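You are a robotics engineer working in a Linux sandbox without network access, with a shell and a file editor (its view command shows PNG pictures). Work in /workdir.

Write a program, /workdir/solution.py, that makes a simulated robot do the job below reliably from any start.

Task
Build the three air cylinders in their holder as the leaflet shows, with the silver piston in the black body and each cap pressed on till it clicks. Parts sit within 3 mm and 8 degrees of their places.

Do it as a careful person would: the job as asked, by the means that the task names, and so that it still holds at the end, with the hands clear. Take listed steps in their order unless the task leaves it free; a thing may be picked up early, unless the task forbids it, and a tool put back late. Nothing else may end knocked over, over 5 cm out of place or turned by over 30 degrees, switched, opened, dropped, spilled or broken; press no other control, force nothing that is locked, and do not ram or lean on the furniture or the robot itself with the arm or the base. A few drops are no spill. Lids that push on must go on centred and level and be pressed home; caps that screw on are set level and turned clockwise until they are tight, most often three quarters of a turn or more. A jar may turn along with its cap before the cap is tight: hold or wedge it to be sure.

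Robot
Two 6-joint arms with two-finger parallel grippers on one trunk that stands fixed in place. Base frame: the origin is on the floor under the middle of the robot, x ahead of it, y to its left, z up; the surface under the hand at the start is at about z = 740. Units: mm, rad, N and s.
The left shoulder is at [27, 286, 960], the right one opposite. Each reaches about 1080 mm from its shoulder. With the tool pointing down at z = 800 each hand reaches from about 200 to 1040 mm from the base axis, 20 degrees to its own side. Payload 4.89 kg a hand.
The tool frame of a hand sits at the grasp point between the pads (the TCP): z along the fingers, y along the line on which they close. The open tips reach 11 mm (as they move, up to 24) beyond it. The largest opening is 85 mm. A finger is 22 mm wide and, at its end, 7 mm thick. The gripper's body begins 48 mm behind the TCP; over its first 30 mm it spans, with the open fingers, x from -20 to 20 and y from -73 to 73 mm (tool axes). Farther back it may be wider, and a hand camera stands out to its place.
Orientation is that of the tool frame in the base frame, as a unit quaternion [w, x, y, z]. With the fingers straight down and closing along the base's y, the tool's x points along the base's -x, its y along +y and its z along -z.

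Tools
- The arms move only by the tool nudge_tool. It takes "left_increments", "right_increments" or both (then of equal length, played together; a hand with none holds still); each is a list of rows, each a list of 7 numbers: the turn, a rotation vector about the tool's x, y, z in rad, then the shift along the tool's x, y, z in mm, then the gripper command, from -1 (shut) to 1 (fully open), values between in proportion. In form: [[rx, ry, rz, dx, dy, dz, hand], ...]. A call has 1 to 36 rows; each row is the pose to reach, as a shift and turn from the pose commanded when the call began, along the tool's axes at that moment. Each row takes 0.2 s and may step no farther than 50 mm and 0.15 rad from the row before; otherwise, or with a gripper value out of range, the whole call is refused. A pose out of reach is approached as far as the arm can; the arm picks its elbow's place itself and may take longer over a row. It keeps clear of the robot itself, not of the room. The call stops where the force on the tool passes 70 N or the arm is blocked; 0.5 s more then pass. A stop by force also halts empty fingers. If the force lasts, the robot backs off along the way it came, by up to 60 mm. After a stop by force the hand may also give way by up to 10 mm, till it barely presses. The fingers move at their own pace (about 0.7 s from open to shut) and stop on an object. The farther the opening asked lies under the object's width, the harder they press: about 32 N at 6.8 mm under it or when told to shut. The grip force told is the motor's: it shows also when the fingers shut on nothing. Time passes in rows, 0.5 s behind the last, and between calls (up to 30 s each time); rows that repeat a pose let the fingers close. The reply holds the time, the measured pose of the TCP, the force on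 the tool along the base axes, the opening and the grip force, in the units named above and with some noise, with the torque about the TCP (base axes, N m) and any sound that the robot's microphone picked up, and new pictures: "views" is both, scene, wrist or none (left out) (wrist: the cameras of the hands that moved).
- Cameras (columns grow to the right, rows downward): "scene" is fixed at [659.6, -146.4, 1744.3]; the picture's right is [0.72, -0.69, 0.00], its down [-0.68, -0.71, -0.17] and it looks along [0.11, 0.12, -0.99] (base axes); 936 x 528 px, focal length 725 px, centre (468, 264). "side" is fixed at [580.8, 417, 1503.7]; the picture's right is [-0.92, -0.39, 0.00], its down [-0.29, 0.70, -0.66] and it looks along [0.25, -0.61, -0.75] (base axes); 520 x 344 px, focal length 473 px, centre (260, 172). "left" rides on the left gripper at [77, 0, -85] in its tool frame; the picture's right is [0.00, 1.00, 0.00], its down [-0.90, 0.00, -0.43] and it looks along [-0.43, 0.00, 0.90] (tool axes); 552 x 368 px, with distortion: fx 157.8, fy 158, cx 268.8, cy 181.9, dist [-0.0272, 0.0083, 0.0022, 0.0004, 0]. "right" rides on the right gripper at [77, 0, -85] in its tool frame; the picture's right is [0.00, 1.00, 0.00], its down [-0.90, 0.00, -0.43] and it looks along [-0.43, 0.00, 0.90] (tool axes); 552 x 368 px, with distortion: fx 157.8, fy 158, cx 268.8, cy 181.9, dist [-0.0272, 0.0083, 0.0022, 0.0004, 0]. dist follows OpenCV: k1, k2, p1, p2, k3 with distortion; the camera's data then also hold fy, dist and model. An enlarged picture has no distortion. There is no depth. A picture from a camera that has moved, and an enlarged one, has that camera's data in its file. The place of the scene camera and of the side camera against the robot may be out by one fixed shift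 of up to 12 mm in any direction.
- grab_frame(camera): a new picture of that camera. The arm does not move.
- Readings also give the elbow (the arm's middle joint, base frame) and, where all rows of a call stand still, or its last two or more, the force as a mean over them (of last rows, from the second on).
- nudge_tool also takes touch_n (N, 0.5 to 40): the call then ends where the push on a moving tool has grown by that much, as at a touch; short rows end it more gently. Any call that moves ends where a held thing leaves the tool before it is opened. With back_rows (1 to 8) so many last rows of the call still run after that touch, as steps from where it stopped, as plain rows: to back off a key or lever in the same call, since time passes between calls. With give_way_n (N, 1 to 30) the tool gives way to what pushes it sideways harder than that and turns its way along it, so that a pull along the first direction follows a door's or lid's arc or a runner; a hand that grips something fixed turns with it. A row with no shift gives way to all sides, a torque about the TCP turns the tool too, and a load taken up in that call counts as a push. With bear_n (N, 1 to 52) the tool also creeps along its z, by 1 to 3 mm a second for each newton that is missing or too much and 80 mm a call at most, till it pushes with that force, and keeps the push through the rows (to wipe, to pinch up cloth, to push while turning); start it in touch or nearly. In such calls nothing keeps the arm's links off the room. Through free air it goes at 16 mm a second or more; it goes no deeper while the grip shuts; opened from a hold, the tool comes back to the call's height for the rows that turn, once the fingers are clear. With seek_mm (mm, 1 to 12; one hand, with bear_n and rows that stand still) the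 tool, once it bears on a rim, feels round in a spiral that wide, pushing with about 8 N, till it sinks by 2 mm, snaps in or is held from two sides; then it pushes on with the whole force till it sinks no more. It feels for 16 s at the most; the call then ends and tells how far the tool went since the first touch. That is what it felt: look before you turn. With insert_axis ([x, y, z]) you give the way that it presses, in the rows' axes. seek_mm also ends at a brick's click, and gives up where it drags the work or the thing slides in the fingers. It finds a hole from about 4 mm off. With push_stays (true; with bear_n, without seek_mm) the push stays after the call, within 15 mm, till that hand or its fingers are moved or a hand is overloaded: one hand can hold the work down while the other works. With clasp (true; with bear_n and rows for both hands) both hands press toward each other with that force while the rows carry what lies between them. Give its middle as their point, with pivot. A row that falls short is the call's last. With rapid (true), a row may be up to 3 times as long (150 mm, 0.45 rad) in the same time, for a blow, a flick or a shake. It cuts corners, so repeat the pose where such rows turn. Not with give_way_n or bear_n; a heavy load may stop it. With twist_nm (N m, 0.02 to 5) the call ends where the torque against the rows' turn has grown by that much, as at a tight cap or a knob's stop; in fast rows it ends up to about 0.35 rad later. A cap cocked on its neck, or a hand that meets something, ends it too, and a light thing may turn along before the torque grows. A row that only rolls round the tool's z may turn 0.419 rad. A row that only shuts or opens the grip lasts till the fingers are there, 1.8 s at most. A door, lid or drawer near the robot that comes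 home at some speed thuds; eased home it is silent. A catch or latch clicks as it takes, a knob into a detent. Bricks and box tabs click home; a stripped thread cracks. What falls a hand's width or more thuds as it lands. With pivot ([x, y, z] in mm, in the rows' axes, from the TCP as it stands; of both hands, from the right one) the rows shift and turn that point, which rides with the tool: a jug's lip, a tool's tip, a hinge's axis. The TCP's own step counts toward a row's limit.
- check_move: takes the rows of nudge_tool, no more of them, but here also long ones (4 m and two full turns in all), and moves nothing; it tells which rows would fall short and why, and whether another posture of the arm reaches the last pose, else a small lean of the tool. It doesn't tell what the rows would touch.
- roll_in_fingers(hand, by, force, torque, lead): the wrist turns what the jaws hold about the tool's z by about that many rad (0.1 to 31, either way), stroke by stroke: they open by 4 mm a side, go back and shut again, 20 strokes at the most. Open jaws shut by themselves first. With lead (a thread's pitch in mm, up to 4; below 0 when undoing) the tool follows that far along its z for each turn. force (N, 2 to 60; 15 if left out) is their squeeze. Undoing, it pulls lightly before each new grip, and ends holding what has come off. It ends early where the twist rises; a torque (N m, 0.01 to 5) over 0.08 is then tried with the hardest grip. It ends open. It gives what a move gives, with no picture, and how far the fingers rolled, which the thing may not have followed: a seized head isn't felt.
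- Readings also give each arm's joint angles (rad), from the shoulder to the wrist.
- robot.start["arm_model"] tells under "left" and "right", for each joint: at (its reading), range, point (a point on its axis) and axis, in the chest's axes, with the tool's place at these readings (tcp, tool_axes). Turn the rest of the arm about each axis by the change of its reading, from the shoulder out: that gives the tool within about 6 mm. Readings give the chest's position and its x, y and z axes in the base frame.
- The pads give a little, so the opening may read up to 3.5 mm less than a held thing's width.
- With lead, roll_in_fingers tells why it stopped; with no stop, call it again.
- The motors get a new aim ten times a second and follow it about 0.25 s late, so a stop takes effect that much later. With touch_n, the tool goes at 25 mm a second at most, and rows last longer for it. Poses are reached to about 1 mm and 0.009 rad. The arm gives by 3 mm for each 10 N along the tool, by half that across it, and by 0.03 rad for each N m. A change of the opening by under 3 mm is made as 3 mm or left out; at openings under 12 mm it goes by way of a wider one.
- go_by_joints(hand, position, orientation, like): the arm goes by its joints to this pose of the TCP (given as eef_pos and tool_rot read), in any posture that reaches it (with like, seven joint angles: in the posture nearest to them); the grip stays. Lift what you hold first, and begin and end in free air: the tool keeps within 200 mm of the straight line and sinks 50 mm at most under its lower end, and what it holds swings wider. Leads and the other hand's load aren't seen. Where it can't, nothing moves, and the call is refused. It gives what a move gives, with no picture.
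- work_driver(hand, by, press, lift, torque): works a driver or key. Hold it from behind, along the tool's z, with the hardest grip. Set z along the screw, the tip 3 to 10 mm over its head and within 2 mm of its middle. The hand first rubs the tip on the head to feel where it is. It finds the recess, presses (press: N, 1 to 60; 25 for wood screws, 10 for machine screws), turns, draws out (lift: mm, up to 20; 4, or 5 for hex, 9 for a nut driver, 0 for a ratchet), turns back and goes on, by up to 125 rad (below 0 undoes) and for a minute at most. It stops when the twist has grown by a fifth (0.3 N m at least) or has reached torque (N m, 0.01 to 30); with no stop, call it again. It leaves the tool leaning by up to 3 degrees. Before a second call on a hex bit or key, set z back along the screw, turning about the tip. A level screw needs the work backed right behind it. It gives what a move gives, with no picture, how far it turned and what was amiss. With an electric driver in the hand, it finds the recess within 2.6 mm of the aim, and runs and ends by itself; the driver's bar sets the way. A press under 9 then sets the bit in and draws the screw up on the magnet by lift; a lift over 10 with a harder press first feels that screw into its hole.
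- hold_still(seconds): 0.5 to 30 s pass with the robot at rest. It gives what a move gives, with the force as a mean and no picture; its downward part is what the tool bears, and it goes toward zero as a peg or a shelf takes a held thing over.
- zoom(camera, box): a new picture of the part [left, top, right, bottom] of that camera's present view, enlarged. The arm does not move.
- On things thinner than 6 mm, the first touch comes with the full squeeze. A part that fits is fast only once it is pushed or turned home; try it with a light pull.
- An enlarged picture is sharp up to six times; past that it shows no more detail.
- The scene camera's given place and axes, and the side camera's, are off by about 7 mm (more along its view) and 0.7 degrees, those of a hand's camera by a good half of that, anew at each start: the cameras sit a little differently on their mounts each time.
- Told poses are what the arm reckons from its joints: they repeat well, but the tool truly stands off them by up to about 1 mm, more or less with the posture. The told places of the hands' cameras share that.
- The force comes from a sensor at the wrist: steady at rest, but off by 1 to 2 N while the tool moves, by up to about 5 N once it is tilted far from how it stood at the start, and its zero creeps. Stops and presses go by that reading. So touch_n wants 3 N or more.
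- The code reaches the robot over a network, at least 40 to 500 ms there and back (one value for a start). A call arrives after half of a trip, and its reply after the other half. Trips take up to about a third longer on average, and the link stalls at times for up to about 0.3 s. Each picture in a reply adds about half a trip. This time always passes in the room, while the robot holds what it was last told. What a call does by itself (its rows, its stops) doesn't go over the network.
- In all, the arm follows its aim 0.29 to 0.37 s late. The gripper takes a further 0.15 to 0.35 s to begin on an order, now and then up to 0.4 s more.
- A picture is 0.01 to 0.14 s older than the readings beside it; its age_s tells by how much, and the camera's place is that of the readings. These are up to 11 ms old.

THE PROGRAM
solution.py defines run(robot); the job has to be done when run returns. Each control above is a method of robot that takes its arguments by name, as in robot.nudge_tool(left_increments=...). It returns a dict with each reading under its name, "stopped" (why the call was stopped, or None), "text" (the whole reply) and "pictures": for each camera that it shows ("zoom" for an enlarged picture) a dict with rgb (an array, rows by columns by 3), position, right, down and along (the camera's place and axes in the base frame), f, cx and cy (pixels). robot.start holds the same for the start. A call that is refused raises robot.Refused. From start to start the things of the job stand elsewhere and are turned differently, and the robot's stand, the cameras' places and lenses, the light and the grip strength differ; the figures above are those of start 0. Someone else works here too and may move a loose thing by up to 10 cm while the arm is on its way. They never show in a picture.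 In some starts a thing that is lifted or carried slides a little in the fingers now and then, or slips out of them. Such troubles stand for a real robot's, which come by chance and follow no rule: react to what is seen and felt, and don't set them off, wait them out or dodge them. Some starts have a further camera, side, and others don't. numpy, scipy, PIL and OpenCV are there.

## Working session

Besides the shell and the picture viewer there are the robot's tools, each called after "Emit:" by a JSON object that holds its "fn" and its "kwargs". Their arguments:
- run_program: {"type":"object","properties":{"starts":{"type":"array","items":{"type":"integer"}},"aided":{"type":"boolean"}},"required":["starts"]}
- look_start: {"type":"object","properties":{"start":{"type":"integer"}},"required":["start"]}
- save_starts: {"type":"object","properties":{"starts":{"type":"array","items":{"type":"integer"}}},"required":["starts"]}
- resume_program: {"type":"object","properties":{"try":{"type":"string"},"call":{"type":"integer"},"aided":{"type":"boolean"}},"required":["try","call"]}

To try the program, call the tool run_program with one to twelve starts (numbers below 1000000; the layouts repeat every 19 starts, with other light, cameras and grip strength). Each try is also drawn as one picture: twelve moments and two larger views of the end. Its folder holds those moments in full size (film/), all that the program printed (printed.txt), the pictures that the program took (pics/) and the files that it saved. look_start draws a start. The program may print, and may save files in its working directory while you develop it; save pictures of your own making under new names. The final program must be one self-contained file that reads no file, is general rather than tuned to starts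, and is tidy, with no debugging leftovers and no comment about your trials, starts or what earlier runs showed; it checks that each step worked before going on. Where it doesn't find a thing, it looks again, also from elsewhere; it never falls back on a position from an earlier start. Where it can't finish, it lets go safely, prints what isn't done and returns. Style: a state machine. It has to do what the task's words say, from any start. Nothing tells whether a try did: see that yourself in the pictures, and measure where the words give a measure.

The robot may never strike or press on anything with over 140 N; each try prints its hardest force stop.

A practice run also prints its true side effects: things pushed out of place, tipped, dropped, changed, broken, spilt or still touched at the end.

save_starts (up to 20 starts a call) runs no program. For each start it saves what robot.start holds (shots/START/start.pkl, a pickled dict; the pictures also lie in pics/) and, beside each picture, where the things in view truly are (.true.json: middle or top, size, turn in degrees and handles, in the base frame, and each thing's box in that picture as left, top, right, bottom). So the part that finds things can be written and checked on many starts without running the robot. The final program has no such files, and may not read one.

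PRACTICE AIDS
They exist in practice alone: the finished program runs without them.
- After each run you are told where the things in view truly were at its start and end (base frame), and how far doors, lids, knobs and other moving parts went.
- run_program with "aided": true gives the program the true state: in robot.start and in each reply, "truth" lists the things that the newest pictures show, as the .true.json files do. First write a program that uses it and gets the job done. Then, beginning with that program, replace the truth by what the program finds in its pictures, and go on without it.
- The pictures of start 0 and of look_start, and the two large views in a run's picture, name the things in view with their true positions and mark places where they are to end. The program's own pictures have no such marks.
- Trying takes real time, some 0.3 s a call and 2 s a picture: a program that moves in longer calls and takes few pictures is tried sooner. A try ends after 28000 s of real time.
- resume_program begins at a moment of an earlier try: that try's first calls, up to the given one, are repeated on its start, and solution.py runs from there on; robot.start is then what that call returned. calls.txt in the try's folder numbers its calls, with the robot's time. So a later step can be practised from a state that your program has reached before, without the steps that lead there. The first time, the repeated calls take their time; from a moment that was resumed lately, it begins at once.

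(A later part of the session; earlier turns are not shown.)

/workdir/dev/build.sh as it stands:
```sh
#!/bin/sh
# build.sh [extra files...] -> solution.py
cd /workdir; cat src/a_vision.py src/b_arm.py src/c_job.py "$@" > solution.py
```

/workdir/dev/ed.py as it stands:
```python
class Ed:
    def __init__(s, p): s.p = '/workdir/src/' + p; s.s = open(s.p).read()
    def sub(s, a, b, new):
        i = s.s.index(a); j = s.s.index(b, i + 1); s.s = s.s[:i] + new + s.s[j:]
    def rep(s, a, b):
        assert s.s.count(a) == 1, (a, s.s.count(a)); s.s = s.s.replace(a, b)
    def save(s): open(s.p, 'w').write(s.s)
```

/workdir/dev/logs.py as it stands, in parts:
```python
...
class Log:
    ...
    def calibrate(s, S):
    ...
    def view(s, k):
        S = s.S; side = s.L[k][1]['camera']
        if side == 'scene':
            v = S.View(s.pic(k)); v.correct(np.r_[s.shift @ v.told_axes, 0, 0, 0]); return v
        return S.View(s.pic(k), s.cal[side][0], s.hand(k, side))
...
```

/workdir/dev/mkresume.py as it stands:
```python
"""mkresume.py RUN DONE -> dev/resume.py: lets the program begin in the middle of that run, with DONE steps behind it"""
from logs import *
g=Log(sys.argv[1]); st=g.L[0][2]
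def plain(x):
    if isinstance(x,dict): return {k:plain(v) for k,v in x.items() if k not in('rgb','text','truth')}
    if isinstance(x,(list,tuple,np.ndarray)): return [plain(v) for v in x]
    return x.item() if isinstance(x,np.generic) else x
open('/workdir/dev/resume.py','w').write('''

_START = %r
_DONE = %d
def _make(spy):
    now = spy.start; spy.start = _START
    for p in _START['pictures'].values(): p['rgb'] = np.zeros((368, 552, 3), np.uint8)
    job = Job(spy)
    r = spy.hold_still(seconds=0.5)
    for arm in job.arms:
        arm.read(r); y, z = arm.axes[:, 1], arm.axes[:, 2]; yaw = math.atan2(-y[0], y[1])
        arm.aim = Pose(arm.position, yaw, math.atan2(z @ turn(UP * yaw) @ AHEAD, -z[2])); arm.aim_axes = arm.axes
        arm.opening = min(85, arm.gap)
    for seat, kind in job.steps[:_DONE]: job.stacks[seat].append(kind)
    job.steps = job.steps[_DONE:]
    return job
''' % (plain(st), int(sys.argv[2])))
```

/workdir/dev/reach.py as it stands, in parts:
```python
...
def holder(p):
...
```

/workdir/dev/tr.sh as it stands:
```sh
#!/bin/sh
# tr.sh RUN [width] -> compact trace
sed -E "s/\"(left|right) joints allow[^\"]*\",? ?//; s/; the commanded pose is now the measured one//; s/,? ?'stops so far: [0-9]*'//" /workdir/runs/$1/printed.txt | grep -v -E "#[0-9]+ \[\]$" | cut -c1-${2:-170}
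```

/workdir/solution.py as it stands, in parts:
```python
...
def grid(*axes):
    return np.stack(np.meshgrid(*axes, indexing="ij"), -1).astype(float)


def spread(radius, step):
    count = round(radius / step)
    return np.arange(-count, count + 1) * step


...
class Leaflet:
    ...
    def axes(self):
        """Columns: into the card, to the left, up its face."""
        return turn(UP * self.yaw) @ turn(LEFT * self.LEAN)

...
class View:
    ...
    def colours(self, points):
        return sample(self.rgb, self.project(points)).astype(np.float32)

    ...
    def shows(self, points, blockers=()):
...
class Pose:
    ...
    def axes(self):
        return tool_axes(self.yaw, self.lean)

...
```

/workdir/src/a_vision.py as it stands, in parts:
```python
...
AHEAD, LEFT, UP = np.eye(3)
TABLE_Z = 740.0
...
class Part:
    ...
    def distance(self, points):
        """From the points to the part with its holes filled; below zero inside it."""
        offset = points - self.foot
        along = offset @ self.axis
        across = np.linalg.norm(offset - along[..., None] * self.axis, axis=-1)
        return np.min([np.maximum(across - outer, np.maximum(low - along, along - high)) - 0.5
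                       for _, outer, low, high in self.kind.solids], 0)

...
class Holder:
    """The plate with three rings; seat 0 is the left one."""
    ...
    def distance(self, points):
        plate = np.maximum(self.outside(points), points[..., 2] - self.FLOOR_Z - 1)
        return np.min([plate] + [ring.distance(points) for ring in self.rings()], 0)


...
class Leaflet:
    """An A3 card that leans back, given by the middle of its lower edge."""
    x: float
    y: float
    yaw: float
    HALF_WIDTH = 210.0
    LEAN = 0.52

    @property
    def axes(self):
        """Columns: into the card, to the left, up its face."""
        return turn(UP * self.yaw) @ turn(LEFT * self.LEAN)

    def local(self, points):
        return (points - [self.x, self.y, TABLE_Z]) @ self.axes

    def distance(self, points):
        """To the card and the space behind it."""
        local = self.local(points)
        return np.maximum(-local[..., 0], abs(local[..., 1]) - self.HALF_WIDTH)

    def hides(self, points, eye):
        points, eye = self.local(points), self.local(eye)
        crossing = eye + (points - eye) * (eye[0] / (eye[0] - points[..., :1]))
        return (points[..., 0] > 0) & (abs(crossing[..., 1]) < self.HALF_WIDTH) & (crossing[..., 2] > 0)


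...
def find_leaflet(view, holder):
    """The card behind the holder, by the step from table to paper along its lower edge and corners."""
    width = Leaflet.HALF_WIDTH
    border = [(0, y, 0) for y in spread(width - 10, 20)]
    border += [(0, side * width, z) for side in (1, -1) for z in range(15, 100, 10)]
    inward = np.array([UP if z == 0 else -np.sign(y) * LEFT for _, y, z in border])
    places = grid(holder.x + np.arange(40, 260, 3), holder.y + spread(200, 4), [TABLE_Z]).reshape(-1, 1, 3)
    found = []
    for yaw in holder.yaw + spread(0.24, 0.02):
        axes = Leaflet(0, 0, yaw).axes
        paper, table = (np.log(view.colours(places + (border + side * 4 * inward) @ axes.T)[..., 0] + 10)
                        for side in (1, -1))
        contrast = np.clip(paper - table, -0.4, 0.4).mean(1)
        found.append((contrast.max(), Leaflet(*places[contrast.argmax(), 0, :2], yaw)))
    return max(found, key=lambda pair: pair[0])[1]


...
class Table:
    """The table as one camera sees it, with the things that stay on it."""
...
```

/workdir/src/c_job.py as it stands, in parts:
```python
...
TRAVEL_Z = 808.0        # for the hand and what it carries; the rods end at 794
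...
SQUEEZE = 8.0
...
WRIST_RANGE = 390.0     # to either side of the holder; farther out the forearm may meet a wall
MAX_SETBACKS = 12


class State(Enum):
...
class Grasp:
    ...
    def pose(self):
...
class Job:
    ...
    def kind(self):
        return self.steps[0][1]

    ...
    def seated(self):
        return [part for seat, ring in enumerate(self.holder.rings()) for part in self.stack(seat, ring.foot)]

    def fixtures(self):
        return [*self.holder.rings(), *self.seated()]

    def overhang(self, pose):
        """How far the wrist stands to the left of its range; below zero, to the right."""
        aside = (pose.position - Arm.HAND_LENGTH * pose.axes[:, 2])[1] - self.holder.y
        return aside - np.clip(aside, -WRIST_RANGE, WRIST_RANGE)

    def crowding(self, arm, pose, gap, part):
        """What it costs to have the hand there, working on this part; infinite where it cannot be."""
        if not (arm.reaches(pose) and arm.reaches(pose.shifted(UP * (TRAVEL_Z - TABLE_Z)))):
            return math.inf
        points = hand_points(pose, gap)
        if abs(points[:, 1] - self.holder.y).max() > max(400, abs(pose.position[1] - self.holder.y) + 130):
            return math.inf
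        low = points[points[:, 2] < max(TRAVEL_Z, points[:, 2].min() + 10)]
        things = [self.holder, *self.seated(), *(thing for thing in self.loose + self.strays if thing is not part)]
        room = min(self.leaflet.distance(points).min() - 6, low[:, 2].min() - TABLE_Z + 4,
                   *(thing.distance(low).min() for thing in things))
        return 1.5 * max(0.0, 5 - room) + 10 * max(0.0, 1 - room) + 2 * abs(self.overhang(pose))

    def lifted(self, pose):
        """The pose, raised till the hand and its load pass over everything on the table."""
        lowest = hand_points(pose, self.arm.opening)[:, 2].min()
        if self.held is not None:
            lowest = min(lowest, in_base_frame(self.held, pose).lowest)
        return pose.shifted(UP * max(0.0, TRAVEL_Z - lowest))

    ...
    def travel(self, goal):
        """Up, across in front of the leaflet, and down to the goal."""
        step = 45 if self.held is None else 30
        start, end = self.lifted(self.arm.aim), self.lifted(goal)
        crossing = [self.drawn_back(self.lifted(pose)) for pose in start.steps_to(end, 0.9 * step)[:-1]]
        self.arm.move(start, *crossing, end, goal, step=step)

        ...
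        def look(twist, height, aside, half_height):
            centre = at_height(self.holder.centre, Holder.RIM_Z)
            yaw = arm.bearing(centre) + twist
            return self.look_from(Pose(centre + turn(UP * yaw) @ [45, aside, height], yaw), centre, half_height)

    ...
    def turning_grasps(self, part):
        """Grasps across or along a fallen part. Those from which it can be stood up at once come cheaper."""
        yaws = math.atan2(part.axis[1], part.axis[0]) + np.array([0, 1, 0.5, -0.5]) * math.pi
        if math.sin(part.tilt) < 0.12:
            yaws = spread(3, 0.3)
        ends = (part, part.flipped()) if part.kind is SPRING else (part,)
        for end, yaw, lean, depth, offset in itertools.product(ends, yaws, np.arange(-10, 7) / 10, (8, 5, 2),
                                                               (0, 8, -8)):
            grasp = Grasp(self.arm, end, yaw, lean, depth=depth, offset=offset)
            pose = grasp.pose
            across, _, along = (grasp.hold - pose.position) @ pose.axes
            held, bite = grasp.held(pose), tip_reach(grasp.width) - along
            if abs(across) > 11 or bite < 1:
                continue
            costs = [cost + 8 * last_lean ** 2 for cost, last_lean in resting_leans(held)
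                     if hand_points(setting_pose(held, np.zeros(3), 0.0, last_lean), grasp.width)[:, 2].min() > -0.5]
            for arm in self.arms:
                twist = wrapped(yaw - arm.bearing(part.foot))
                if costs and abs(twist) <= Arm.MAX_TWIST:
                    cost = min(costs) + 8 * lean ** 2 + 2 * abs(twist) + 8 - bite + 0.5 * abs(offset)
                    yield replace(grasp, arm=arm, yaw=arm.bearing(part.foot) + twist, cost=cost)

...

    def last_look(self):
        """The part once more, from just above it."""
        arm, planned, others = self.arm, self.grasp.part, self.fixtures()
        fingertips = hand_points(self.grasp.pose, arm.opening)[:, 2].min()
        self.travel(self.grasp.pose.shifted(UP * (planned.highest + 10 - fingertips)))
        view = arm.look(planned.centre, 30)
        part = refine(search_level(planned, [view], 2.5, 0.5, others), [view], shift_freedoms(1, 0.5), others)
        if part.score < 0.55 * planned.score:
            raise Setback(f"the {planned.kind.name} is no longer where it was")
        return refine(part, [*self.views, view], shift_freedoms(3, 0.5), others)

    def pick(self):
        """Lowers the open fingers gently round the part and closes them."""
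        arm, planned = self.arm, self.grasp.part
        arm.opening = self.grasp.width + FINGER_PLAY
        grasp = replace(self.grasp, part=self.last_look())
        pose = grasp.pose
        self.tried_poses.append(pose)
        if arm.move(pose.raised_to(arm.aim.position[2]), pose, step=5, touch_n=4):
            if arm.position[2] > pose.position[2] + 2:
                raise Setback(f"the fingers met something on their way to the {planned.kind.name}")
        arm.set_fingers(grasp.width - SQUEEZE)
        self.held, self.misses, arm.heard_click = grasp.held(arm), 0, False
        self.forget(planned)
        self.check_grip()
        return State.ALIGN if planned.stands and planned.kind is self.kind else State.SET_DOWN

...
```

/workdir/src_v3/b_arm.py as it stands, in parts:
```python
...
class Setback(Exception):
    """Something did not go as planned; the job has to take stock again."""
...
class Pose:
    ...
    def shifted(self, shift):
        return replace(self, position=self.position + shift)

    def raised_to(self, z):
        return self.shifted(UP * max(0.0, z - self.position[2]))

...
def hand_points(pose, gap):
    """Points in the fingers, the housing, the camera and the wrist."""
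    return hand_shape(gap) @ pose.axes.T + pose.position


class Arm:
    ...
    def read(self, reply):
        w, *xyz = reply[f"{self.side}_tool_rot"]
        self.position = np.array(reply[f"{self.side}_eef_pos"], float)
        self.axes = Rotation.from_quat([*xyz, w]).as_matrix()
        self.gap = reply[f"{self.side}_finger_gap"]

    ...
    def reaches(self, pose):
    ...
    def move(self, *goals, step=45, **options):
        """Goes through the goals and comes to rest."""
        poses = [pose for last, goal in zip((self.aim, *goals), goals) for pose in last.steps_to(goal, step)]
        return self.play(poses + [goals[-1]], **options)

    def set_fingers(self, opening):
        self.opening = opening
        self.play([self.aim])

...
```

View /workdir/out/a.png

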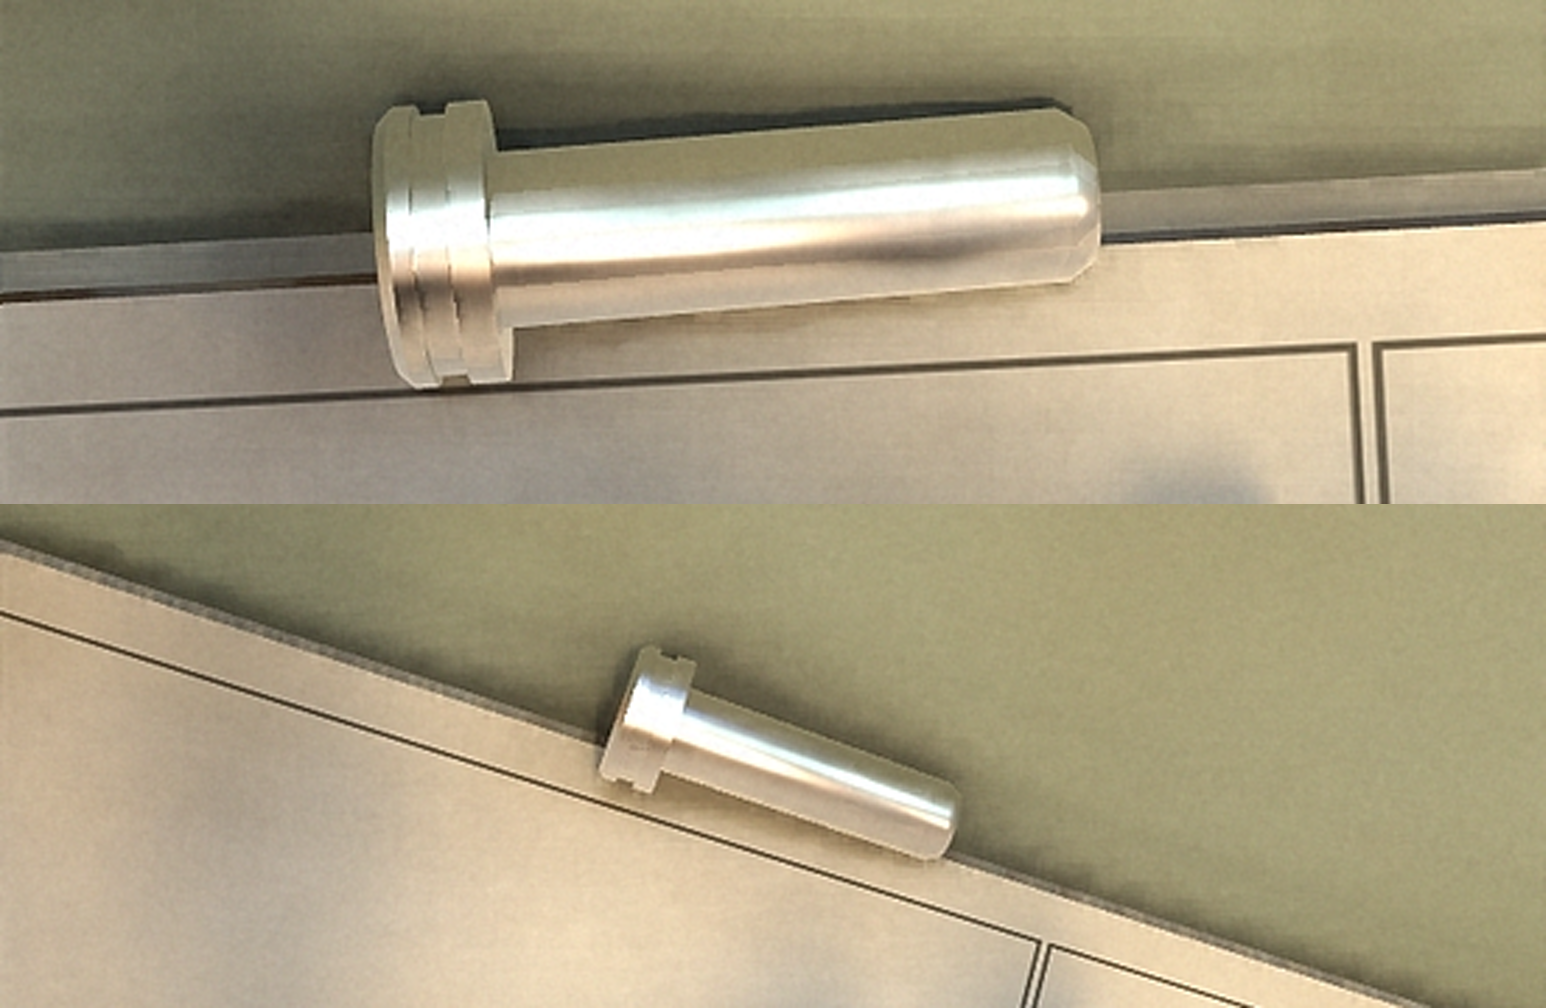

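View /workdir/runs/010_start41/film.png

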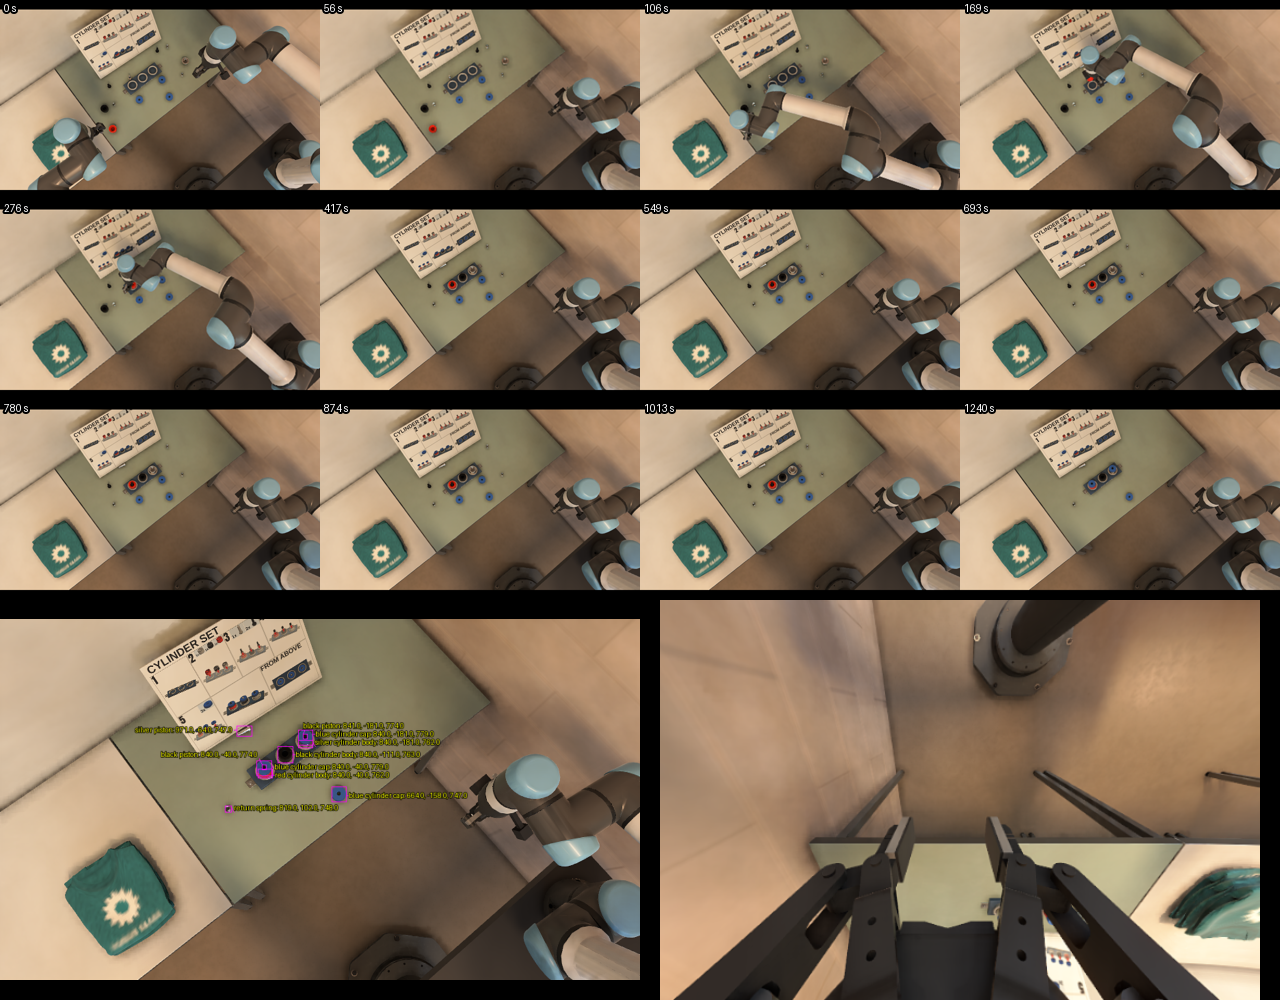

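```bash
cd /workdir/dev; cat > lf.py <<'E'
from logs import *
import solution as S
from multiprocessing import Pool
def one(run):
    cv2.setNumThreads(1)
    g=Log(run).calibrate(S); L=g.leaflet; ks=[k for k in range(min(len(g.L),170)) if g.L[k][0]=='zoom' and g.L[k][1]['camera']!='scene']
    ys=S.spread(190,10); vs=[]
    base=np.array([L.x,L.y,744])+ys[:,None]*L.axes[:,1]
    for k in ks:
        v=g.view(k); m=v.shows(base)&v.shows(base+[20,0,0])&v.shows(base-[20,0,0])
        if m.sum()>=4: vs.append((v,m))
    G=S.grid(S.spread(16,.5),S.spread(.06,.005),np.arange(740,750,.5)); sc=np.zeros(G.shape[:3])
    for v,m in vs:
        p=np.zeros(G.shape[:3]+(m.sum(),3))+base[m]; p[...,0]+=G[...,:1]-G[...,1:2]*ys[m]; p[...,2]=G[...,2:]
        d=L.axes[:,2]*.8
        a,b=(np.log(v.colours((p+s*d).reshape(-1,m.sum(),3))[...,0]+10).reshape(p.shape[:-1]) for s in(1,-1))
        sc+=np.clip(a-b,-.4,.4).sum(-1)
    i=np.unravel_index(sc.argmax(),sc.shape); dx,dy,z=G[i]
    return '%s views %d  leaflet %.0f %.0f %.2f  dx %.1f dyaw %.3f z %.1f  face offset at 740: %.1f  contrast %.2f'%(run,len(vs),L.x,L.y,L.yaw,dx,dy,z,dx-(z-740)*.55,sc.max()/max(1,sum(m.sum() for v,m in vs)))
with Pool(2) as P:
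    for r in P.map(one,['009_start%d'%s for s in range(40,48)]+['008_start30','008_start31','008_start34','007_start32','007_start33','007_start35']): print(r)
E
python lf.py
```

```text
009_start40 views 11  leaflet 975 -68 -0.04  dx -2.0 dyaw 0.005 z 744.5  face offset at 740: -4.5  contrast 0.40
009_start41 views 13  leaflet 976 -134 -0.06  dx -4.0 dyaw 0.020 z 746.0  face offset at 740: -7.3  contrast 0.35
009_start42 views 6  leaflet 985 -68 -0.02  dx -9.5 dyaw -0.010 z 749.5  face offset at 740: -14.7  contrast 0.39
009_start43 views 8  leaflet 976 -128 0.00  dx -1.0 dyaw -0.005 z 745.0  face offset at 740: -3.8  contrast 0.39
009_start44 views 5  leaflet 991 -159 0.02  dx -9.0 dyaw -0.015 z 748.5  face offset at 740: -13.7  contrast 0.40
009_start45 views 7  leaflet 988 46 0.02  dx -7.0 dyaw -0.010 z 746.5  face offset at 740: -10.6  contrast 0.40
009_start46 views 9  leaflet 970 -168 0.00  dx -5.5 dyaw 0.010 z 749.0  face offset at 740: -10.4  contrast 0.40
009_start47 views 10  leaflet 970 -100 0.00  dx -6.5 dyaw 0.005 z 749.0  face offset at 740: -11.4  contrast 0.40
008_start30 views 8  leaflet 984 -84 0.02  dx -4.5 dyaw -0.030 z 744.5  face offset at 740: -7.0  contrast 0.35
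008_start31 views 15  leaflet 979 -181 0.00  dx -2.5 dyaw -0.005 z 743.5  face offset at 740: -4.4  contrast 0.38
008_start34 views 12  leaflet 976 -80 0.08  dx -5.5 dyaw -0.020 z 747.5  face offset at 740: -9.6  contrast 0.40
007_start32 views 8  leaflet 967 -209 0.00  dx -3.0 dyaw 0.020 z 743.5  face offset at 740: -4.9  contrast 0.38
007_start33 views 9  leaflet 961 -171 0.00  dx -5.0 dyaw -0.015 z 743.5  face offset at 740: -6.9  contrast 0.40
007_start35 views 7  leaflet 974 -0 0.04  dx -1.5 dyaw -0.020 z 747.0  face offset at 740: -5.4  contrast 0.40
```

```bash
cd /workdir/dev && python - <<'E'
from ed import Ed
e=Ed('a_vision.py')
e.rep('''"""An A3 card that leans back, given by the middle of its lower edge."""''','''"""An A3 card that leans back on a thin base, given by the middle of its lower edge."""''')
e.rep('''    LEAN = 0.52
''','''    LEAN = 0.52
    EDGE_Z = 746.0
''')
e.rep("return (points - [self.x, self.y, TABLE_Z]) @ self.axes","return (points - [self.x, self.y, self.EDGE_Z]) @ self.axes")
e.rep("holder.y + spread(200, 4), [TABLE_Z]).reshape(-1, 1, 3)","holder.y + spread(200, 4), [Leaflet.EDGE_Z]).reshape(-1, 1, 3)")
e.save()
e=Ed('c_job.py')
e.sub("    def crowding(self, arm","    def lifted",'''    def run_in(self, pose, points):
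        """The level last stretch to the pose. Near the leaflet the fingers slide in, which may ease it back."""
        forward = np.cross(pose.axes[:, 1], UP)
        slope = forward @ self.leaflet.axes[:, 0]
        lack = 9 - self.leaflet.distance(points[points[:, 2] < points[:, 2].min() + 25]).min()
        return forward * np.clip(lack / slope, 0, MAX_RUN_IN) if slope > 0.6 else np.zeros(3)

    def crowding(self, arm, pose, gap, part):
        """What it costs to have the hand there, working on this part; infinite where it cannot be."""
        if not (arm.reaches(pose) and arm.reaches(pose.shifted(UP * (TRAVEL_Z - TABLE_Z)))):
            return math.inf
        points = hand_points(pose, gap)
        if abs(points[:, 1] - self.holder.y).max() > max(400, abs(pose.position[1] - self.holder.y) + 130):
            return math.inf
        run_in = self.run_in(pose, points)
        low = points[points[:, 2] < max(TRAVEL_Z, points[:, 2].min() + 10)]
        low = np.vstack([low, low - run_in])
        things = [self.holder, *self.seated(), *(thing for thing in self.loose + self.strays if thing is not part)]
        room = min(self.leaflet.distance(points - run_in).min() - 4, low[:, 2].min() - TABLE_Z + 4,
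                   *(thing.distance(low).min() for thing in things))
        return (1.5 * max(0.0, 5 - room) + 10 * max(0.0, 1 - room) + np.linalg.norm(run_in)
                + 2 * abs(self.overhang(pose)))

''')
e.rep('''MAX_SETBACKS = 12
''','''MAX_RUN_IN = 30.0
MAX_SETBACKS = 12
''')
e.rep("+ 2 * abs(twist) + 8 - bite + 0.5 * abs(offset)","+ 2 * abs(twist) + 30 / bite + 0.3 * abs(offset)")
e.sub("    def last_look(self):","        view = arm.look(planned.centre, 30)",'''    def last_look(self, entry):
        """The part once more, from just above it."""
        arm, planned, others = self.arm, self.grasp.part, self.fixtures()
        self.travel(entry.shifted(UP * (planned.highest + 10 - hand_points(entry, arm.opening)[:, 2].min())))
''')
e.sub("        grasp = replace(self.grasp, part=self.last_look())","        arm.set_fingers(grasp.width - SQUEEZE)",'''        run_in = self.run_in(self.grasp.pose, hand_points(self.grasp.pose, arm.opening))
        grasp = replace(self.grasp, part=self.last_look(self.grasp.pose.shifted(-run_in)))
        self.tried_poses.append(grasp.pose)
        entry = grasp.pose.shifted(-run_in)
        arm.move(entry.raised_to(arm.aim.position[2]), entry, step=5, touch_n=4)
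        if arm.position[2] > entry.position[2] + 2:
            raise Setback(f"the fingers met something on their way to the {planned.kind.name}")
        if run_in.any():
            arm.move(grasp.pose, step=2, touch_n=10)
''')
e.save()
E
sh build.sh; sed -i 's/np.array(\[L.x,L.y,744\])/np.array([L.x,L.y,746])/; s/p\[...,2\]=G\[...,2:\]/p[...,2]=G[...,2:]/; s/np.arange(740,750,.5)/[745.5]/; s/dx-(z-740)\*.55/dx-(z-746)*.55/' lf.py; python lf.py | cut -c1-110; python p1.py | head -6
```

```text
009_start40 views 11  leaflet 972 -68 -0.06  dx 0.5 dyaw 0.025 z 745.5  face offset at 740: 0.8  contrast 0.40
009_start41 views 13  leaflet 973 -134 -0.06  dx -0.5 dyaw 0.020 z 745.5  face offset at 740: -0.2  contrast 0
009_start42 views 6  leaflet 979 -64 -0.02  dx 0.0 dyaw -0.015 z 745.5  face offset at 740: 0.3  contrast 0.39
009_start43 views 8  leaflet 973 -132 0.00  dx 1.5 dyaw -0.005 z 745.5  face offset at 740: 1.8  contrast 0.40
009_start44 views 5  leaflet 988 -151 0.02  dx -3.5 dyaw -0.020 z 745.5  face offset at 740: -3.2  contrast 0.
009_start45 views 9  leaflet 982 42 0.00  dx 0.0 dyaw 0.010 z 745.5  face offset at 740: 0.3  contrast 0.40
009_start46 views 9  leaflet 967 -168 0.02  dx 0.5 dyaw -0.010 z 745.5  face offset at 740: 0.8  contrast 0.40
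009_start47 views 10  leaflet 967 -96 0.00  dx -0.5 dyaw 0.005 z 745.5  face offset at 740: -0.2  contrast 0.4
008_start30 views 10  leaflet 978 -84 0.00  dx 1.0 dyaw -0.010 z 745.5  face offset at 740: 1.3  contrast 0.36
008_start31 views 16  leaflet 976 -181 0.00  dx -1.5 dyaw -0.005 z 745.5  face offset at 740: -1.2  contrast 0
008_start34 views 12  leaflet 973 -80 0.08  dx -1.0 dyaw -0.020 z 745.5  face offset at 740: -0.7  contrast 0.
007_start32 views 8  leaflet 964 -209 0.02  dx -1.5 dyaw 0.000 z 745.5  face offset at 740: -1.2  contrast 0.3
007_start33 views 10  leaflet 955 -175 0.00  dx -0.5 dyaw -0.015 z 745.5  face offset at 740: -0.2  contrast 0
007_start35 views 7  leaflet 971 -0 0.02  dx 3.0 dyaw 0.000 z 745.5  face offset at 740: 3.3  contrast 0.40
[968.7 -67.9 747. ] [ 0.1  1.  -0.1]
0.3s right 0.4 -0.14 8 0 75 [array([968.7, -67.9, 741.7]), array([988.7, -70.8, 750.2])]
0.3s right 0.4 -0.14 8 0 105 [array([968.7, -67.9, 741.7]), array([988.7, -70.8, 750.2])]
0.3s right 0.6 -0.14 2 0 110 [array([968.7, -67.9, 745. ]), array([986.6, -70.5, 757.4])]
0.4s right 0.4 -0.14 8 0 135 [array([968.7, -67.9, 741.7]), array([988.7, -70.8, 750.2])]
0.4s right 0.6 -0.14 2 0 140 [array([968.7, -67.9, 745. ]), array([986.6, -70.5, 757.4])]
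```

```bash
cd /workdir/dev && python - <<'E'
s=open('mkresume.py').read()
s=s.replace("g=Log(sys.argv[1]);","import solution as S\ng=Log(sys.argv[1]).calibrate(S); H=lambda h:[float(h.x),float(h.y),float(h.yaw)]\nCAL=dict({k:(c.tolist(),H(h),u.tolist()) for k,(c,h,u) in g.cal.items()},holder=H(g.holder),leaflet=H(g.leaflet),shift=g.shift.tolist());")
s=s.replace("_DONE = %d\n","_DONE = %d\n_CAL = %r\n").replace("int(sys.argv[2])))","int(sys.argv[2]), CAL))")
s=s.replace("    return job\n","""    job.holder, job.leaflet, job.scene_shift = Holder(*_CAL['holder']), Leaflet(*_CAL['leaflet']), np.array(_CAL['shift'])
    for arm in job.arms:
        c, h, u = _CAL[arm.side]; arm.correction = np.array(c); arm.table = Table(np.array(u), Holder(*h), job.leaflet)
    job.arm = max(job.arms, key=lambda arm: np.linalg.norm(arm.position - arm.home.position))
    job.find_holder = lambda: State.SURVEY
    job.steps = job.steps[:_STEPS]
    return job
""").replace("_CAL = %r\n","_CAL = %r\n_STEPS = %d\n").replace("CAL))","CAL, int(sys.argv[3])))")
open('mkresume.py','w').write(s)
E
python mkresume.py 009_start41 4 1 && cd .. && sh dev/build.sh dev/wrap.py dev/resume.py && python -c "import solution; print(solution._CAL)"
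```

```text
{'left': ([0.5641969091723618, 3.599935324858473, 3.191962934751363, -0.0032043881643354886, 0.008834515226236536, -0.003527461308978354], [839.3293300077315, -111.20194038141473, 0.003546959423988168], [0.04000531882047653, -0.25552496314048767]), 'right': ([1.6159124639662183, 2.5187795420002104, 2.836574461823896, -0.001874899796477092, 0.0021994335387917016, 0.0031271209377368393], [839.8188341247435, -109.71377895117156, -0.0006959487832694203], [0.04800916090607643, -0.25782912969589233]), 'holder': [839.8188341247435, -109.71377895117156, -0.0006959487832694203], 'leaflet': [972.8188341247435, -133.71377895117155, -0.06], 'shift': [-18.18116587525651, -1.7137789511715624, 0.0]}
```

Emit:
{"fn": "resume_program", "kwargs": {"try": "009_start41", "call": 155}}

```text
start 41: the program ran to its end; ended at 569 s after 76 calls; force stops 0; side effects: none; picture: runs/011_start41/film.png
truly, at the start (base frame, mm): red cylinder body middle [713.0, 185.0, 752.0], turned -95.0 degrees; black piston middle [918.0, 62.0, 760.0], turned -121.0 degrees; return spring middle [819.0, 102.0, 748.0], turned 148.0 degrees; black cylinder body middle [828.0, 156.0, 752.0], turned 125.0 degrees; silver piston middle [885.0, -55.0, 760.0], turned 40.0 degrees; return spring middle [720.0, -297.0, 748.0], turned 11.0 degrees; silver cylinder body middle [768.0, -358.0, 752.0], turned 110.0 degrees; black piston middle [921.0, -278.0, 760.0], turned 126.0 degrees; return spring middle [905.0, -339.0, 748.0], turned 157.0 degrees; blue cylinder cap middle [753.0, -20.0, 747.0], turned -30.0 degrees; blue cylinder cap middle [766.0, -188.0, 747.0], turned 58.0 degrees; blue cylinder cap middle [664.0, -158.0, 747.0], turned -42.0 degrees; folded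 teal t-shirt middle [796.0, 449.0, 792.0], turned -90.0 degrees; folded teal t-shirt middle [804.0, 449.0, 771.0], turned -89.0 degrees; folded teal t-shirt middle [792.0, 454.0, 750.0], turned -91.0 degrees
truly, at the end (base frame, mm): red cylinder body middle [840.0, -40.0, 762.0], turned -118.0 degrees; black piston middle [918.0, 62.0, 760.0], turned -121.0 degrees; return spring middle [819.0, 102.0, 748.0], turned 148.0 degrees; black cylinder body middle [840.0, -110.0, 762.0], turned 110.0 degrees; silver piston middle [840.0, -110.0, 774.0], turned -147.0 degrees; return spring middle [720.0, -297.0, 748.0], turned 11.0 degrees; silver cylinder body middle [840.0, -181.0, 763.0], turned 120.0 degrees; black piston middle [840.0, -40.0, 774.0], turned 142.0 degrees; return spring middle [905.0, -339.0, 748.0], turned 157.0 degrees; blue cylinder cap middle [753.0, -20.0, 747.0], turned -30.0 degrees; blue cylinder cap middle [766.0, -188.0, 747.0], turned 58.0 degrees; blue cylinder cap middle [664.0, -158.0, 747.0], turned -42.0 degrees
  390 #2 silver piston1 survey spi:0.46 spi:0.45 spi:0.40 | strays 
  411 #16 silver piston1 locate right lean 0.10 yaw 0.60 cost 6 [818. 103. 760.] spi:0.46 -> CHOOSE
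  418 #20 silver piston1 search spi/112:0.66 spi:0.45 spi:0.40 | strays 
  432 #22 silver piston1 locate right lean 0.00 yaw 1.60 cost 96 [859. -63. 753.] spi/112:0.66 LENGTHWISE off -8 -> CHOOSE
  440 #26 silver piston1 search spi:0.45 spi:0.40 | strays 
  444 #28 silver piston1 search spi/96:0.71 spi:0.45 spi:0.40 | strays 
  456 #30 silver piston1 locate right lean 0.40 yaw -0.14 cost 75 [969. -68. 747.] spi/96:0.77 LENGTHWISE -> PICK
  473 #34 silver piston1 pick gap 40.1
  484 #39 silver piston1 set_down [670. -80. 748.] spi/90:0.70 yaw 0.51 lean 0.00
  495 #43 silver piston1 locate left lean 0.60 yaw -1.04 cost 27 [671. -81. 745.] spi/96:0.70 -> PICK
  508 #48 silver piston1 pick gap 10.1
  520 #52 silver piston1 set_down [670. -50. 760.] spi:0.70 yaw -1.86 lean -1.07
  532 #56 silver piston1 locate right lean 0.00 yaw 0.54 cost 0 [670. -52. 760.] spi:0.89 -> PICK
  544 #61 silver piston1 pick gap 9.6
  547 #65 silver piston1 align slid [-0.42 -0.07 -0.17] tilt -0.1 score 0.90 goal [0.26 0.29 0.06]
  563 #67 silver piston1 insert off [  0.37   0.74 754.06]
  563 #74 silver piston1 verify [ 840.1 -108.7] 0.84
  569 #75  finish 
All three cylinders are built, and each cap clicked.
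wall 489 cpu 45
```

```bash
cd /workdir && sed -i 's/^_P_DROP, _P_TILT = .*/_P_DROP, _P_TILT = 0.45, 0.1/' dev/inject.py && cat >> dev/inject.py <<'E'
_plain_run = run
def run(robot):
    try: _plain_run(robot)
    finally: print('.' * 1500)
E
sed -i "s/^    finally: print('.' \* 1500)/    finally: print('\\\\n' * 3000)/" dev/inject.py; tail -4 dev/inject.py; sh dev/build.sh dev/wrap.py dev/inject.py && python -c "import solution"
```

```text
_plain_run = run
def run(robot):
    try: _plain_run(robot)
    finally: print('\n' * 3000)
```

Emit:
{"fn": "run_program", "kwargs": {"starts": [50,51,52,53,54,55], "aided": true}}

```text
start 50: the program ran to its end; ended at 1423 s after 483 calls; force stops 0; side effects: none; picture: runs/012_start50/film.png
truly, at the start (base frame, mm): red cylinder body middle [899.0, -124.0, 752.0], turned 148.0 degrees; black piston middle [681.0, 125.0, 760.0], turned -90.0 degrees; return spring middle [668.0, -76.0, 748.0], turned 104.0 degrees; black cylinder body middle [921.0, -22.0, 752.0], turned -177.0 degrees; silver piston middle [743.0, -101.0, 760.0], turned -48.0 degrees; return spring middle [764.0, -336.0, 748.0], turned 111.0 degrees; silver cylinder body middle [710.0, -217.0, 752.0], turned -98.0 degrees; black piston middle [943.0, -374.0, 760.0], turned -81.0 degrees; return spring middle [787.0, -256.0, 748.0], turned -10.0 degrees; blue cylinder cap middle [667.0, -9.0, 747.0], turned 11.0 degrees; blue cylinder cap middle [913.0, -454.0, 747.0], turned -44.0 degrees; blue cylinder cap middle [686.0, -299.0, 747.0], turned 118.0 degrees
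truly, at the end (base frame, mm): red cylinder body middle [840.0, -90.0, 763.0], turned 156.0 degrees; black piston middle [681.0, 125.0, 760.0], turned -90.0 degrees; return spring middle [668.0, -76.0, 748.0], turned 104.0 degrees; black cylinder body middle [840.0, -160.0, 763.0], turned -179.0 degrees; silver piston middle [743.0, -101.0, 760.0], turned -48.0 degrees; return spring middle [764.0, -336.0, 748.0], turned 111.0 degrees; silver cylinder body middle [896.0, -237.0, 757.0], turned -94.0 degrees; black piston middle [943.0, -374.0, 760.0], turned -81.0 degrees; return spring middle [787.0, -256.0, 748.0], turned -10.0 degrees; blue cylinder cap middle [667.0, -9.0, 747.0], turned 11.0 degrees; blue cylinder cap middle [913.0, -454.0, 747.0], turned -44.0 degrees; blue cylinder cap middle [686.0, -299.0, 747.0], turned 118.0 degrees; folded teal t-shirt middle [796.0, 399.0, 792.0], turned -90.0 degrees

start 51: the simulator could not run this start; take another

start 52: the simulator could not run this start; take another

start 53: the program ran to its end; ended at 924 s after 488 calls; force stops 0; side effects: none; picture: runs/012_start53/film.png
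truly, at the start (base frame, mm): red cylinder body middle [734.0, 84.0, 752.0], turned 22.0 degrees; black piston middle [697.0, -114.0, 760.0], turned 27.0 degrees; return spring middle [658.0, 113.0, 748.0], turned -36.0 degrees; black cylinder body middle [777.0, -96.0, 752.0], turned 123.0 degrees; silver piston middle [976.0, 260.0, 760.0], turned -37.0 degrees; return spring middle [890.0, -90.0, 748.0], turned -113.0 degrees; silver cylinder body middle [901.0, -10.0, 752.0], turned 129.0 degrees; black piston middle [859.0, -272.0, 760.0], turned 81.0 degrees; return spring middle [891.0, -189.0, 748.0], turned -111.0 degrees; blue cylinder cap middle [763.0, -172.0, 747.0], turned -174.0 degrees; blue cylinder cap middle [781.0, -277.0, 747.0], turned -58.0 degrees; blue cylinder cap middle [645.0, 56.0, 747.0], turned 134.0 degrees; folded teal t-shirt middle [796.0, 499.0, 792.0], turned -90.0 degrees; folded teal t-shirt middle [804.0, 499.0, 771.0], turned -89.0 degrees; folded teal t-shirt middle [792.0, 504.0, 750.0], turned -91.0 degrees
truly, at the end (base frame, mm): red cylinder body middle [840.0, 10.0, 762.0], turned 56.0 degrees; black piston middle [840.0, 10.0, 774.0], turned 37.0 degrees; return spring middle [840.0, -59.0, 768.0], turned -42.0 degrees; black cylinder body middle [840.0, -60.0, 762.0], turned 132.0 degrees; silver piston middle [840.0, -59.0, 774.0], turned -43.0 degrees; return spring middle [841.0, -131.0, 768.0], turned -80.0 degrees; silver cylinder body middle [841.0, -130.0, 762.0], turned 134.0 degrees; black piston middle [841.0, -130.0, 774.0], turned 15.0 degrees; return spring middle [840.0, 11.0, 768.0], turned -101.0 degrees; blue cylinder cap middle [840.0, -60.0, 779.0], turned -169.0 degrees; blue cylinder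 cap middle [840.0, 10.0, 779.0], turned -42.0 degrees; blue cylinder cap middle [841.0, -130.0, 779.0], turned 119.0 degrees

start 54: the simulator could not run this start; take another

start 55: the program ran to its end; ended at 1195 s after 620 calls; force stops 0; side effects: none; picture: runs/012_start55/film.png
truly, at the start (base frame, mm): red cylinder body middle [859.0, 108.0, 752.0], turned -165.0 degrees; black piston middle [683.0, -111.0, 760.0], turned 82.0 degrees; return spring middle [1024.0, 174.0, 748.0], turned 173.0 degrees; black cylinder body middle [753.0, -6.0, 752.0], turned -153.0 degrees; silver piston middle [1010.0, 118.0, 760.0], turned 138.0 degrees; return spring middle [685.0, -396.0, 748.0], turned -105.0 degrees; silver cylinder body middle [767.0, -158.0, 752.0], turned 56.0 degrees; black piston middle [848.0, -470.0, 760.0], turned 152.0 degrees; return spring middle [814.0, -387.0, 748.0], turned 125.0 degrees; blue cylinder cap middle [687.0, -167.0, 747.0], turned 175.0 degrees; blue cylinder cap middle [903.0, -273.0, 747.0], turned -103.0 degrees; blue cylinder cap middle [754.0, 124.0, 747.0], turned 5.0 degrees; folded teal t-shirt middle [796.0, 449.0, 792.0], turned -90.0 degrees; folded teal t-shirt middle [804.0, 449.0, 771.0], turned -89.0 degrees; folded teal t-shirt middle [792.0, 454.0, 750.0], turned -91.0 degrees
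truly, at the end (base frame, mm): red cylinder body middle [841.0, -41.0, 762.0], turned -169.0 degrees; black piston middle [841.0, -180.0, 774.0], turned -7.0 degrees; return spring middle [840.0, -180.0, 768.0], turned -14.0 degrees; black cylinder body middle [841.0, -110.0, 762.0], turned -170.0 degrees; silver piston middle [841.0, -110.0, 774.0], turned 89.0 degrees; silver cylinder body middle [841.0, -180.0, 762.0], turned 49.0 degrees; black piston middle [840.0, -41.0, 774.0], turned -180.0 degrees; return spring middle [841.0, -110.0, 768.0], turned -158.0 degrees; blue cylinder cap middle [841.0, -110.0, 779.0], turned 175.0 degrees; blue cylinder cap middle [841.0, -180.0, 779.0], turned -177.0 degrees; blue cylinder cap middle [841.0, -41.0, 779.0], turned -8.0 degrees
```

```bash
cd /workdir; ls -la runs/012_start5[124] 2>&1 | head -20; df -h /workdir /tmp | cat; free -g; sh dev/tr.sh 012_start50 190 | grep -v '^$' | awk '/ search /{n++; if(n>1) next} !/ search /{n=0} {print}' | sed -n 1,70p
```

```text
ls: cannot access 'runs/012_start5[124]': No such file or directory
Filesystem      Size  Used Avail Use% Mounted on
/dev/vda        252G  7.1G   75G   9% /
/dev/vda        252G  7.1G   75G   9% /
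               total        used        free      shared  buff/cache   available
Mem:               3           0           3           0           0           3
Swap:              0           0           0
    5 #1 red body0 find_holder 
   43 #4 red body0 calibrate [([-0.3, -1.1, 5.8], [840.3, -160.5]), ([-5.0, -8.1, -8.9], [840.2, -159.9])]
   48 #25 red body0 survey cca:0.94 cca:0.91 rbo:0.91 bbo:0.87 sbo:0.85 cca:0.80 bpi:0.89 ssp:0.95 bpi:0.83 spi:0.90 ssp:0.89 ssp:0.79 | strays 
   80 #40 red body0 locate right lean 0.00 yaw 0.21 cost 0 [ 899. -124.  752.] rbo:0.97 -> PICK
   93 #44 red body0 pick gap 51.8
Setback in pick: the red body is no longer where it was
   94 #46 red body0 recover 
   99 #47 red body0 survey cca:0.94 cca:0.93 rbo:0.93 bbo:0.87 sbo:0.85 cca:0.81 bpi:0.90 bpi:0.86 spi:0.91 ssp:0.94 ssp:0.89 ssp:0.78 spi:0.42 | strays [ 880. -126.] [ 936. -199.]
  132 #62 red body0 locate right lean 0.05 yaw 0.27 cost 3 [ 937. -176.  752.] rbo:0.97 -> PICK
  144 #66 red body0 pick gap 39.7
      INJECT drop of red body row 4 near [ 898. -142.  843.] lean 0.1
Setback in align: injected
  157 #72 red body0 recover 
  161 #80 red body0 survey cca:0.94 cca:0.94 rbo:0.91 bbo:0.86 sbo:0.86 cca:0.80 bpi:0.90 bpi:0.86 ssp:0.94 spi:0.90 ssp:0.89 ssp:0.79 | strays [ 887. -126.]
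  195 #95 red body0 locate right lean 0.00 yaw 0.19 cost 0 [ 902. -137.  752.] rbo:0.96 -> PICK
      truth [([901.0, -137.0, 752.0], 0, 144.0)]
  212 #99 red body0 pick gap 40.0
  214 #103 red body0 align slid [-0.13 -0.21  0.15] tilt 0.0 score 0.97 goal [ 0.2  -0.09 -0.08]
  225 #105 red body0 insert off [  0.05  -0.02 749.57]
  225 #110 red body0 verify [840.  -89.9] 0.96
  229 #111 black body1 locate right lean 0.20 yaw 0.43 cost 12 [922. -22. 752.] bbo:0.87 -> PICK
  242 #115 black body1 pick gap 40.0
      INJECT drop of black body row 5 near [878. -92. 845.] lean 0.2
Setback in align: injected
  256 #121 black body1 recover 
  260 #129 black body1 survey cca:0.94 cca:0.94 sbo:0.84 cca:0.80 bpi:0.90 bpi:0.88 ssp:0.95 spi:0.89 ssp:0.89 ssp:0.79 bbo:0.50 | strays [ 879. -125.] [971. -80.]
  289 #144 black body1 locate right lean 0.60 yaw -0.30 cost 78 [956. -74. 752.] bbo/180:0.91 -> PICK
      truth [([956.0, -74.0, 752.0], 180, 14.0)]
  308 #148 black body1 pick gap 39.0
  321 #153 black body1 set_down [ 670. -160.  760.] bbo/90:0.70 yaw 2.00 lean -0.97
  328 #158 black body1 locate right lean 0.60 yaw 2.01 cost 18 [ 667. -162.  759.] bbo/91:0.80 -> PICK
      truth [([666.0, -162.0, 760.0], 90, -155.0)]
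  346 #162 black body1 pick gap 40.0
  358 #166 black body1 set_down [ 670. -400.  752.] bbo:0.70 yaw 0.03 lean -0.99
  364 #171 black body1 locate right lean 0.00 yaw 0.03 cost 0 [ 671. -400.  752.] bbo:0.87 -> PICK
      truth [([670.0, -400.0, 753.0], 0, 164.0)]
  377 #175 black body1 pick gap 40.0
  381 #179 black body1 align slid [-0.19  0.11  0.24] tilt -0.0 score 0.90 goal [-0.08 -0.02 -0.14]
  391 #181 black body1 insert off [  0.71   0.29 749.46]
  391 #186 black body1 verify [ 840.3 -159.7] 0.96
  396 #187 silver body2 locate right lean 0.00 yaw 0.30 cost 0 [ 710. -217.  752.] sbo:0.86 -> PICK
  410 #191 silver body2 pick gap 40.0
      INJECT drop of silver body row 7 near [ 840. -230.  843.] lean -0.0
Setback in align: injected
  424 #197 silver body2 recover 
  428 #205 silver body2 survey cca:0.94 cca:0.94 cca:0.80 bpi:0.89 bpi:0.85 spi:0.89 ssp:0.92 ssp:0.89 ssp:0.79 | strays [ 881. -116.] [ 898. -241.]
  456 #220 silver body2 locate right lean 0.00 yaw 0.47 cost 23 [ 898. -241.  750.] uth:0.00 -> CHOOSE
      truth [([896.0, -237.0, 757.0], 165, -94.0)]
  474 #224 silver body2 locate right lean 0.00 yaw -0.04 cost 23 [ 881. -116.  750.] uth:0.00 -> CHOOSE
      truth [([896.0, -237.0, 757.0], 165, -94.0)]
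  487 #228 silver body2 search cca:0.94 cca:0.94 cca:0.80 ssp:0.98 bpi:0.85 spi:0.89 ssp:0.89 ssp:0.60 bpi:0.50 ssp:0.47 | strays [ 881. -116.] [ 898. -241.]
  542 #238 silver body2 locate right lean -1.00 yaw 2.11 cost 62 [ 889. -250.  773.] sbo/155:0.64 off -8 -> CHOOSE
      truth [([896.0, -237.0, 757.0], 165, -94.0)]
  556 #242 silver body2 search cca:0.95 cca:0.90 cca:0.80 ssp:0.98 bpi:0.85 bpi:0.84 ssp:0.90 ssp:0.86 spi:0.80 ssp:0.42 | strays [ 881. -116.] [ 898. -241.]
  599 #248 silver body2 locate right lean 0.60 yaw -0.01 cost 15 [ 594. -433.  762.] sbo/89:0.67 -> CHOOSE
      truth [([896.0, -237.0, 757.0], 165, -94.0)]
  610 #252 silver body2 locate right lean 0.60 yaw 0.00 cost 15 [ 594. -265.  755.] sbo/89:0.61 -> CHOOSE
      truth [([896.0, -237.0, 757.0], 165, -94.0)]
  621 #256 silver body2 search cca:0.95 cca:0.90 cca:0.88 bpi:0.90 bpi:0.85 ssp:0.90 ssp:0.86 spi:0.80 ssp:0.72 spi:0.53 ssp:0.42 | strays [ 881. -116.] [ 898. -241.]
  644 #261 silver body2 locate left lean 0.10 yaw -1.57 cost 15 [766. 195. 767.] sbo/66:0.81 -> CHOOSE
      truth [([896.0, -237.0, 757.0], 165, -94.0)]
  652 #265 silver body2 search cca:0.95 cca:0.90 cca:0.88 bpi:0.90 bpi:0.85 ssp:0.90 ssp:0.86 spi:0.80 ssp:0.72 spi:0.53 ssp:0.42 | strays [ 881. -116.] [ 898. -241.]
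  672 #269 silver body2 locate left lean 0.10 yaw -1.57 cost 15 [628. 196. 765.] sbo/66:0.88 -> CHOOSE
      truth [([896.0, -237.0, 757.0], 165, -94.0)]
  687 #273 silver body2 search cca:0.95 cca:0.89 cca:0.88 bpi:0.90 ssp:0.90 ssp:0.86 spi:0.80 bpi:0.69 ssp:0.72 spi:0.53 ssp:0.42 | strays [ 881. -116.] [ 898. -241.]
  726 #284 silver body2 locate right lean 0.40 yaw -1.57 cost 48 [ 586. -613.  761.] sbo/80:0.67 -> CHOOSE
      truth [([896.0, -237.0, 757.0], 165, -94.0)]
  735 #288 silver body2 search cca:0.93 cca:0.89 cca:0.88 bpi:0.90 sbo/128:0.62 ssp:0.90 ssp:0.86 spi:0.80 bpi:0.69 ssp:0.72 spi:0.53 ssp:0.42 | strays [ 881. -116.] [ 898. -241.]
  746 #290 silver body2 locate right lean 0.60 yaw -0.00 cost 421 [1049. -728.  760.] sbo/128:0.62 LENGTHWISE off -8 -> CHOOSE
      truth [([896.0, -237.0, 757.0], 165, -94.0)]
```

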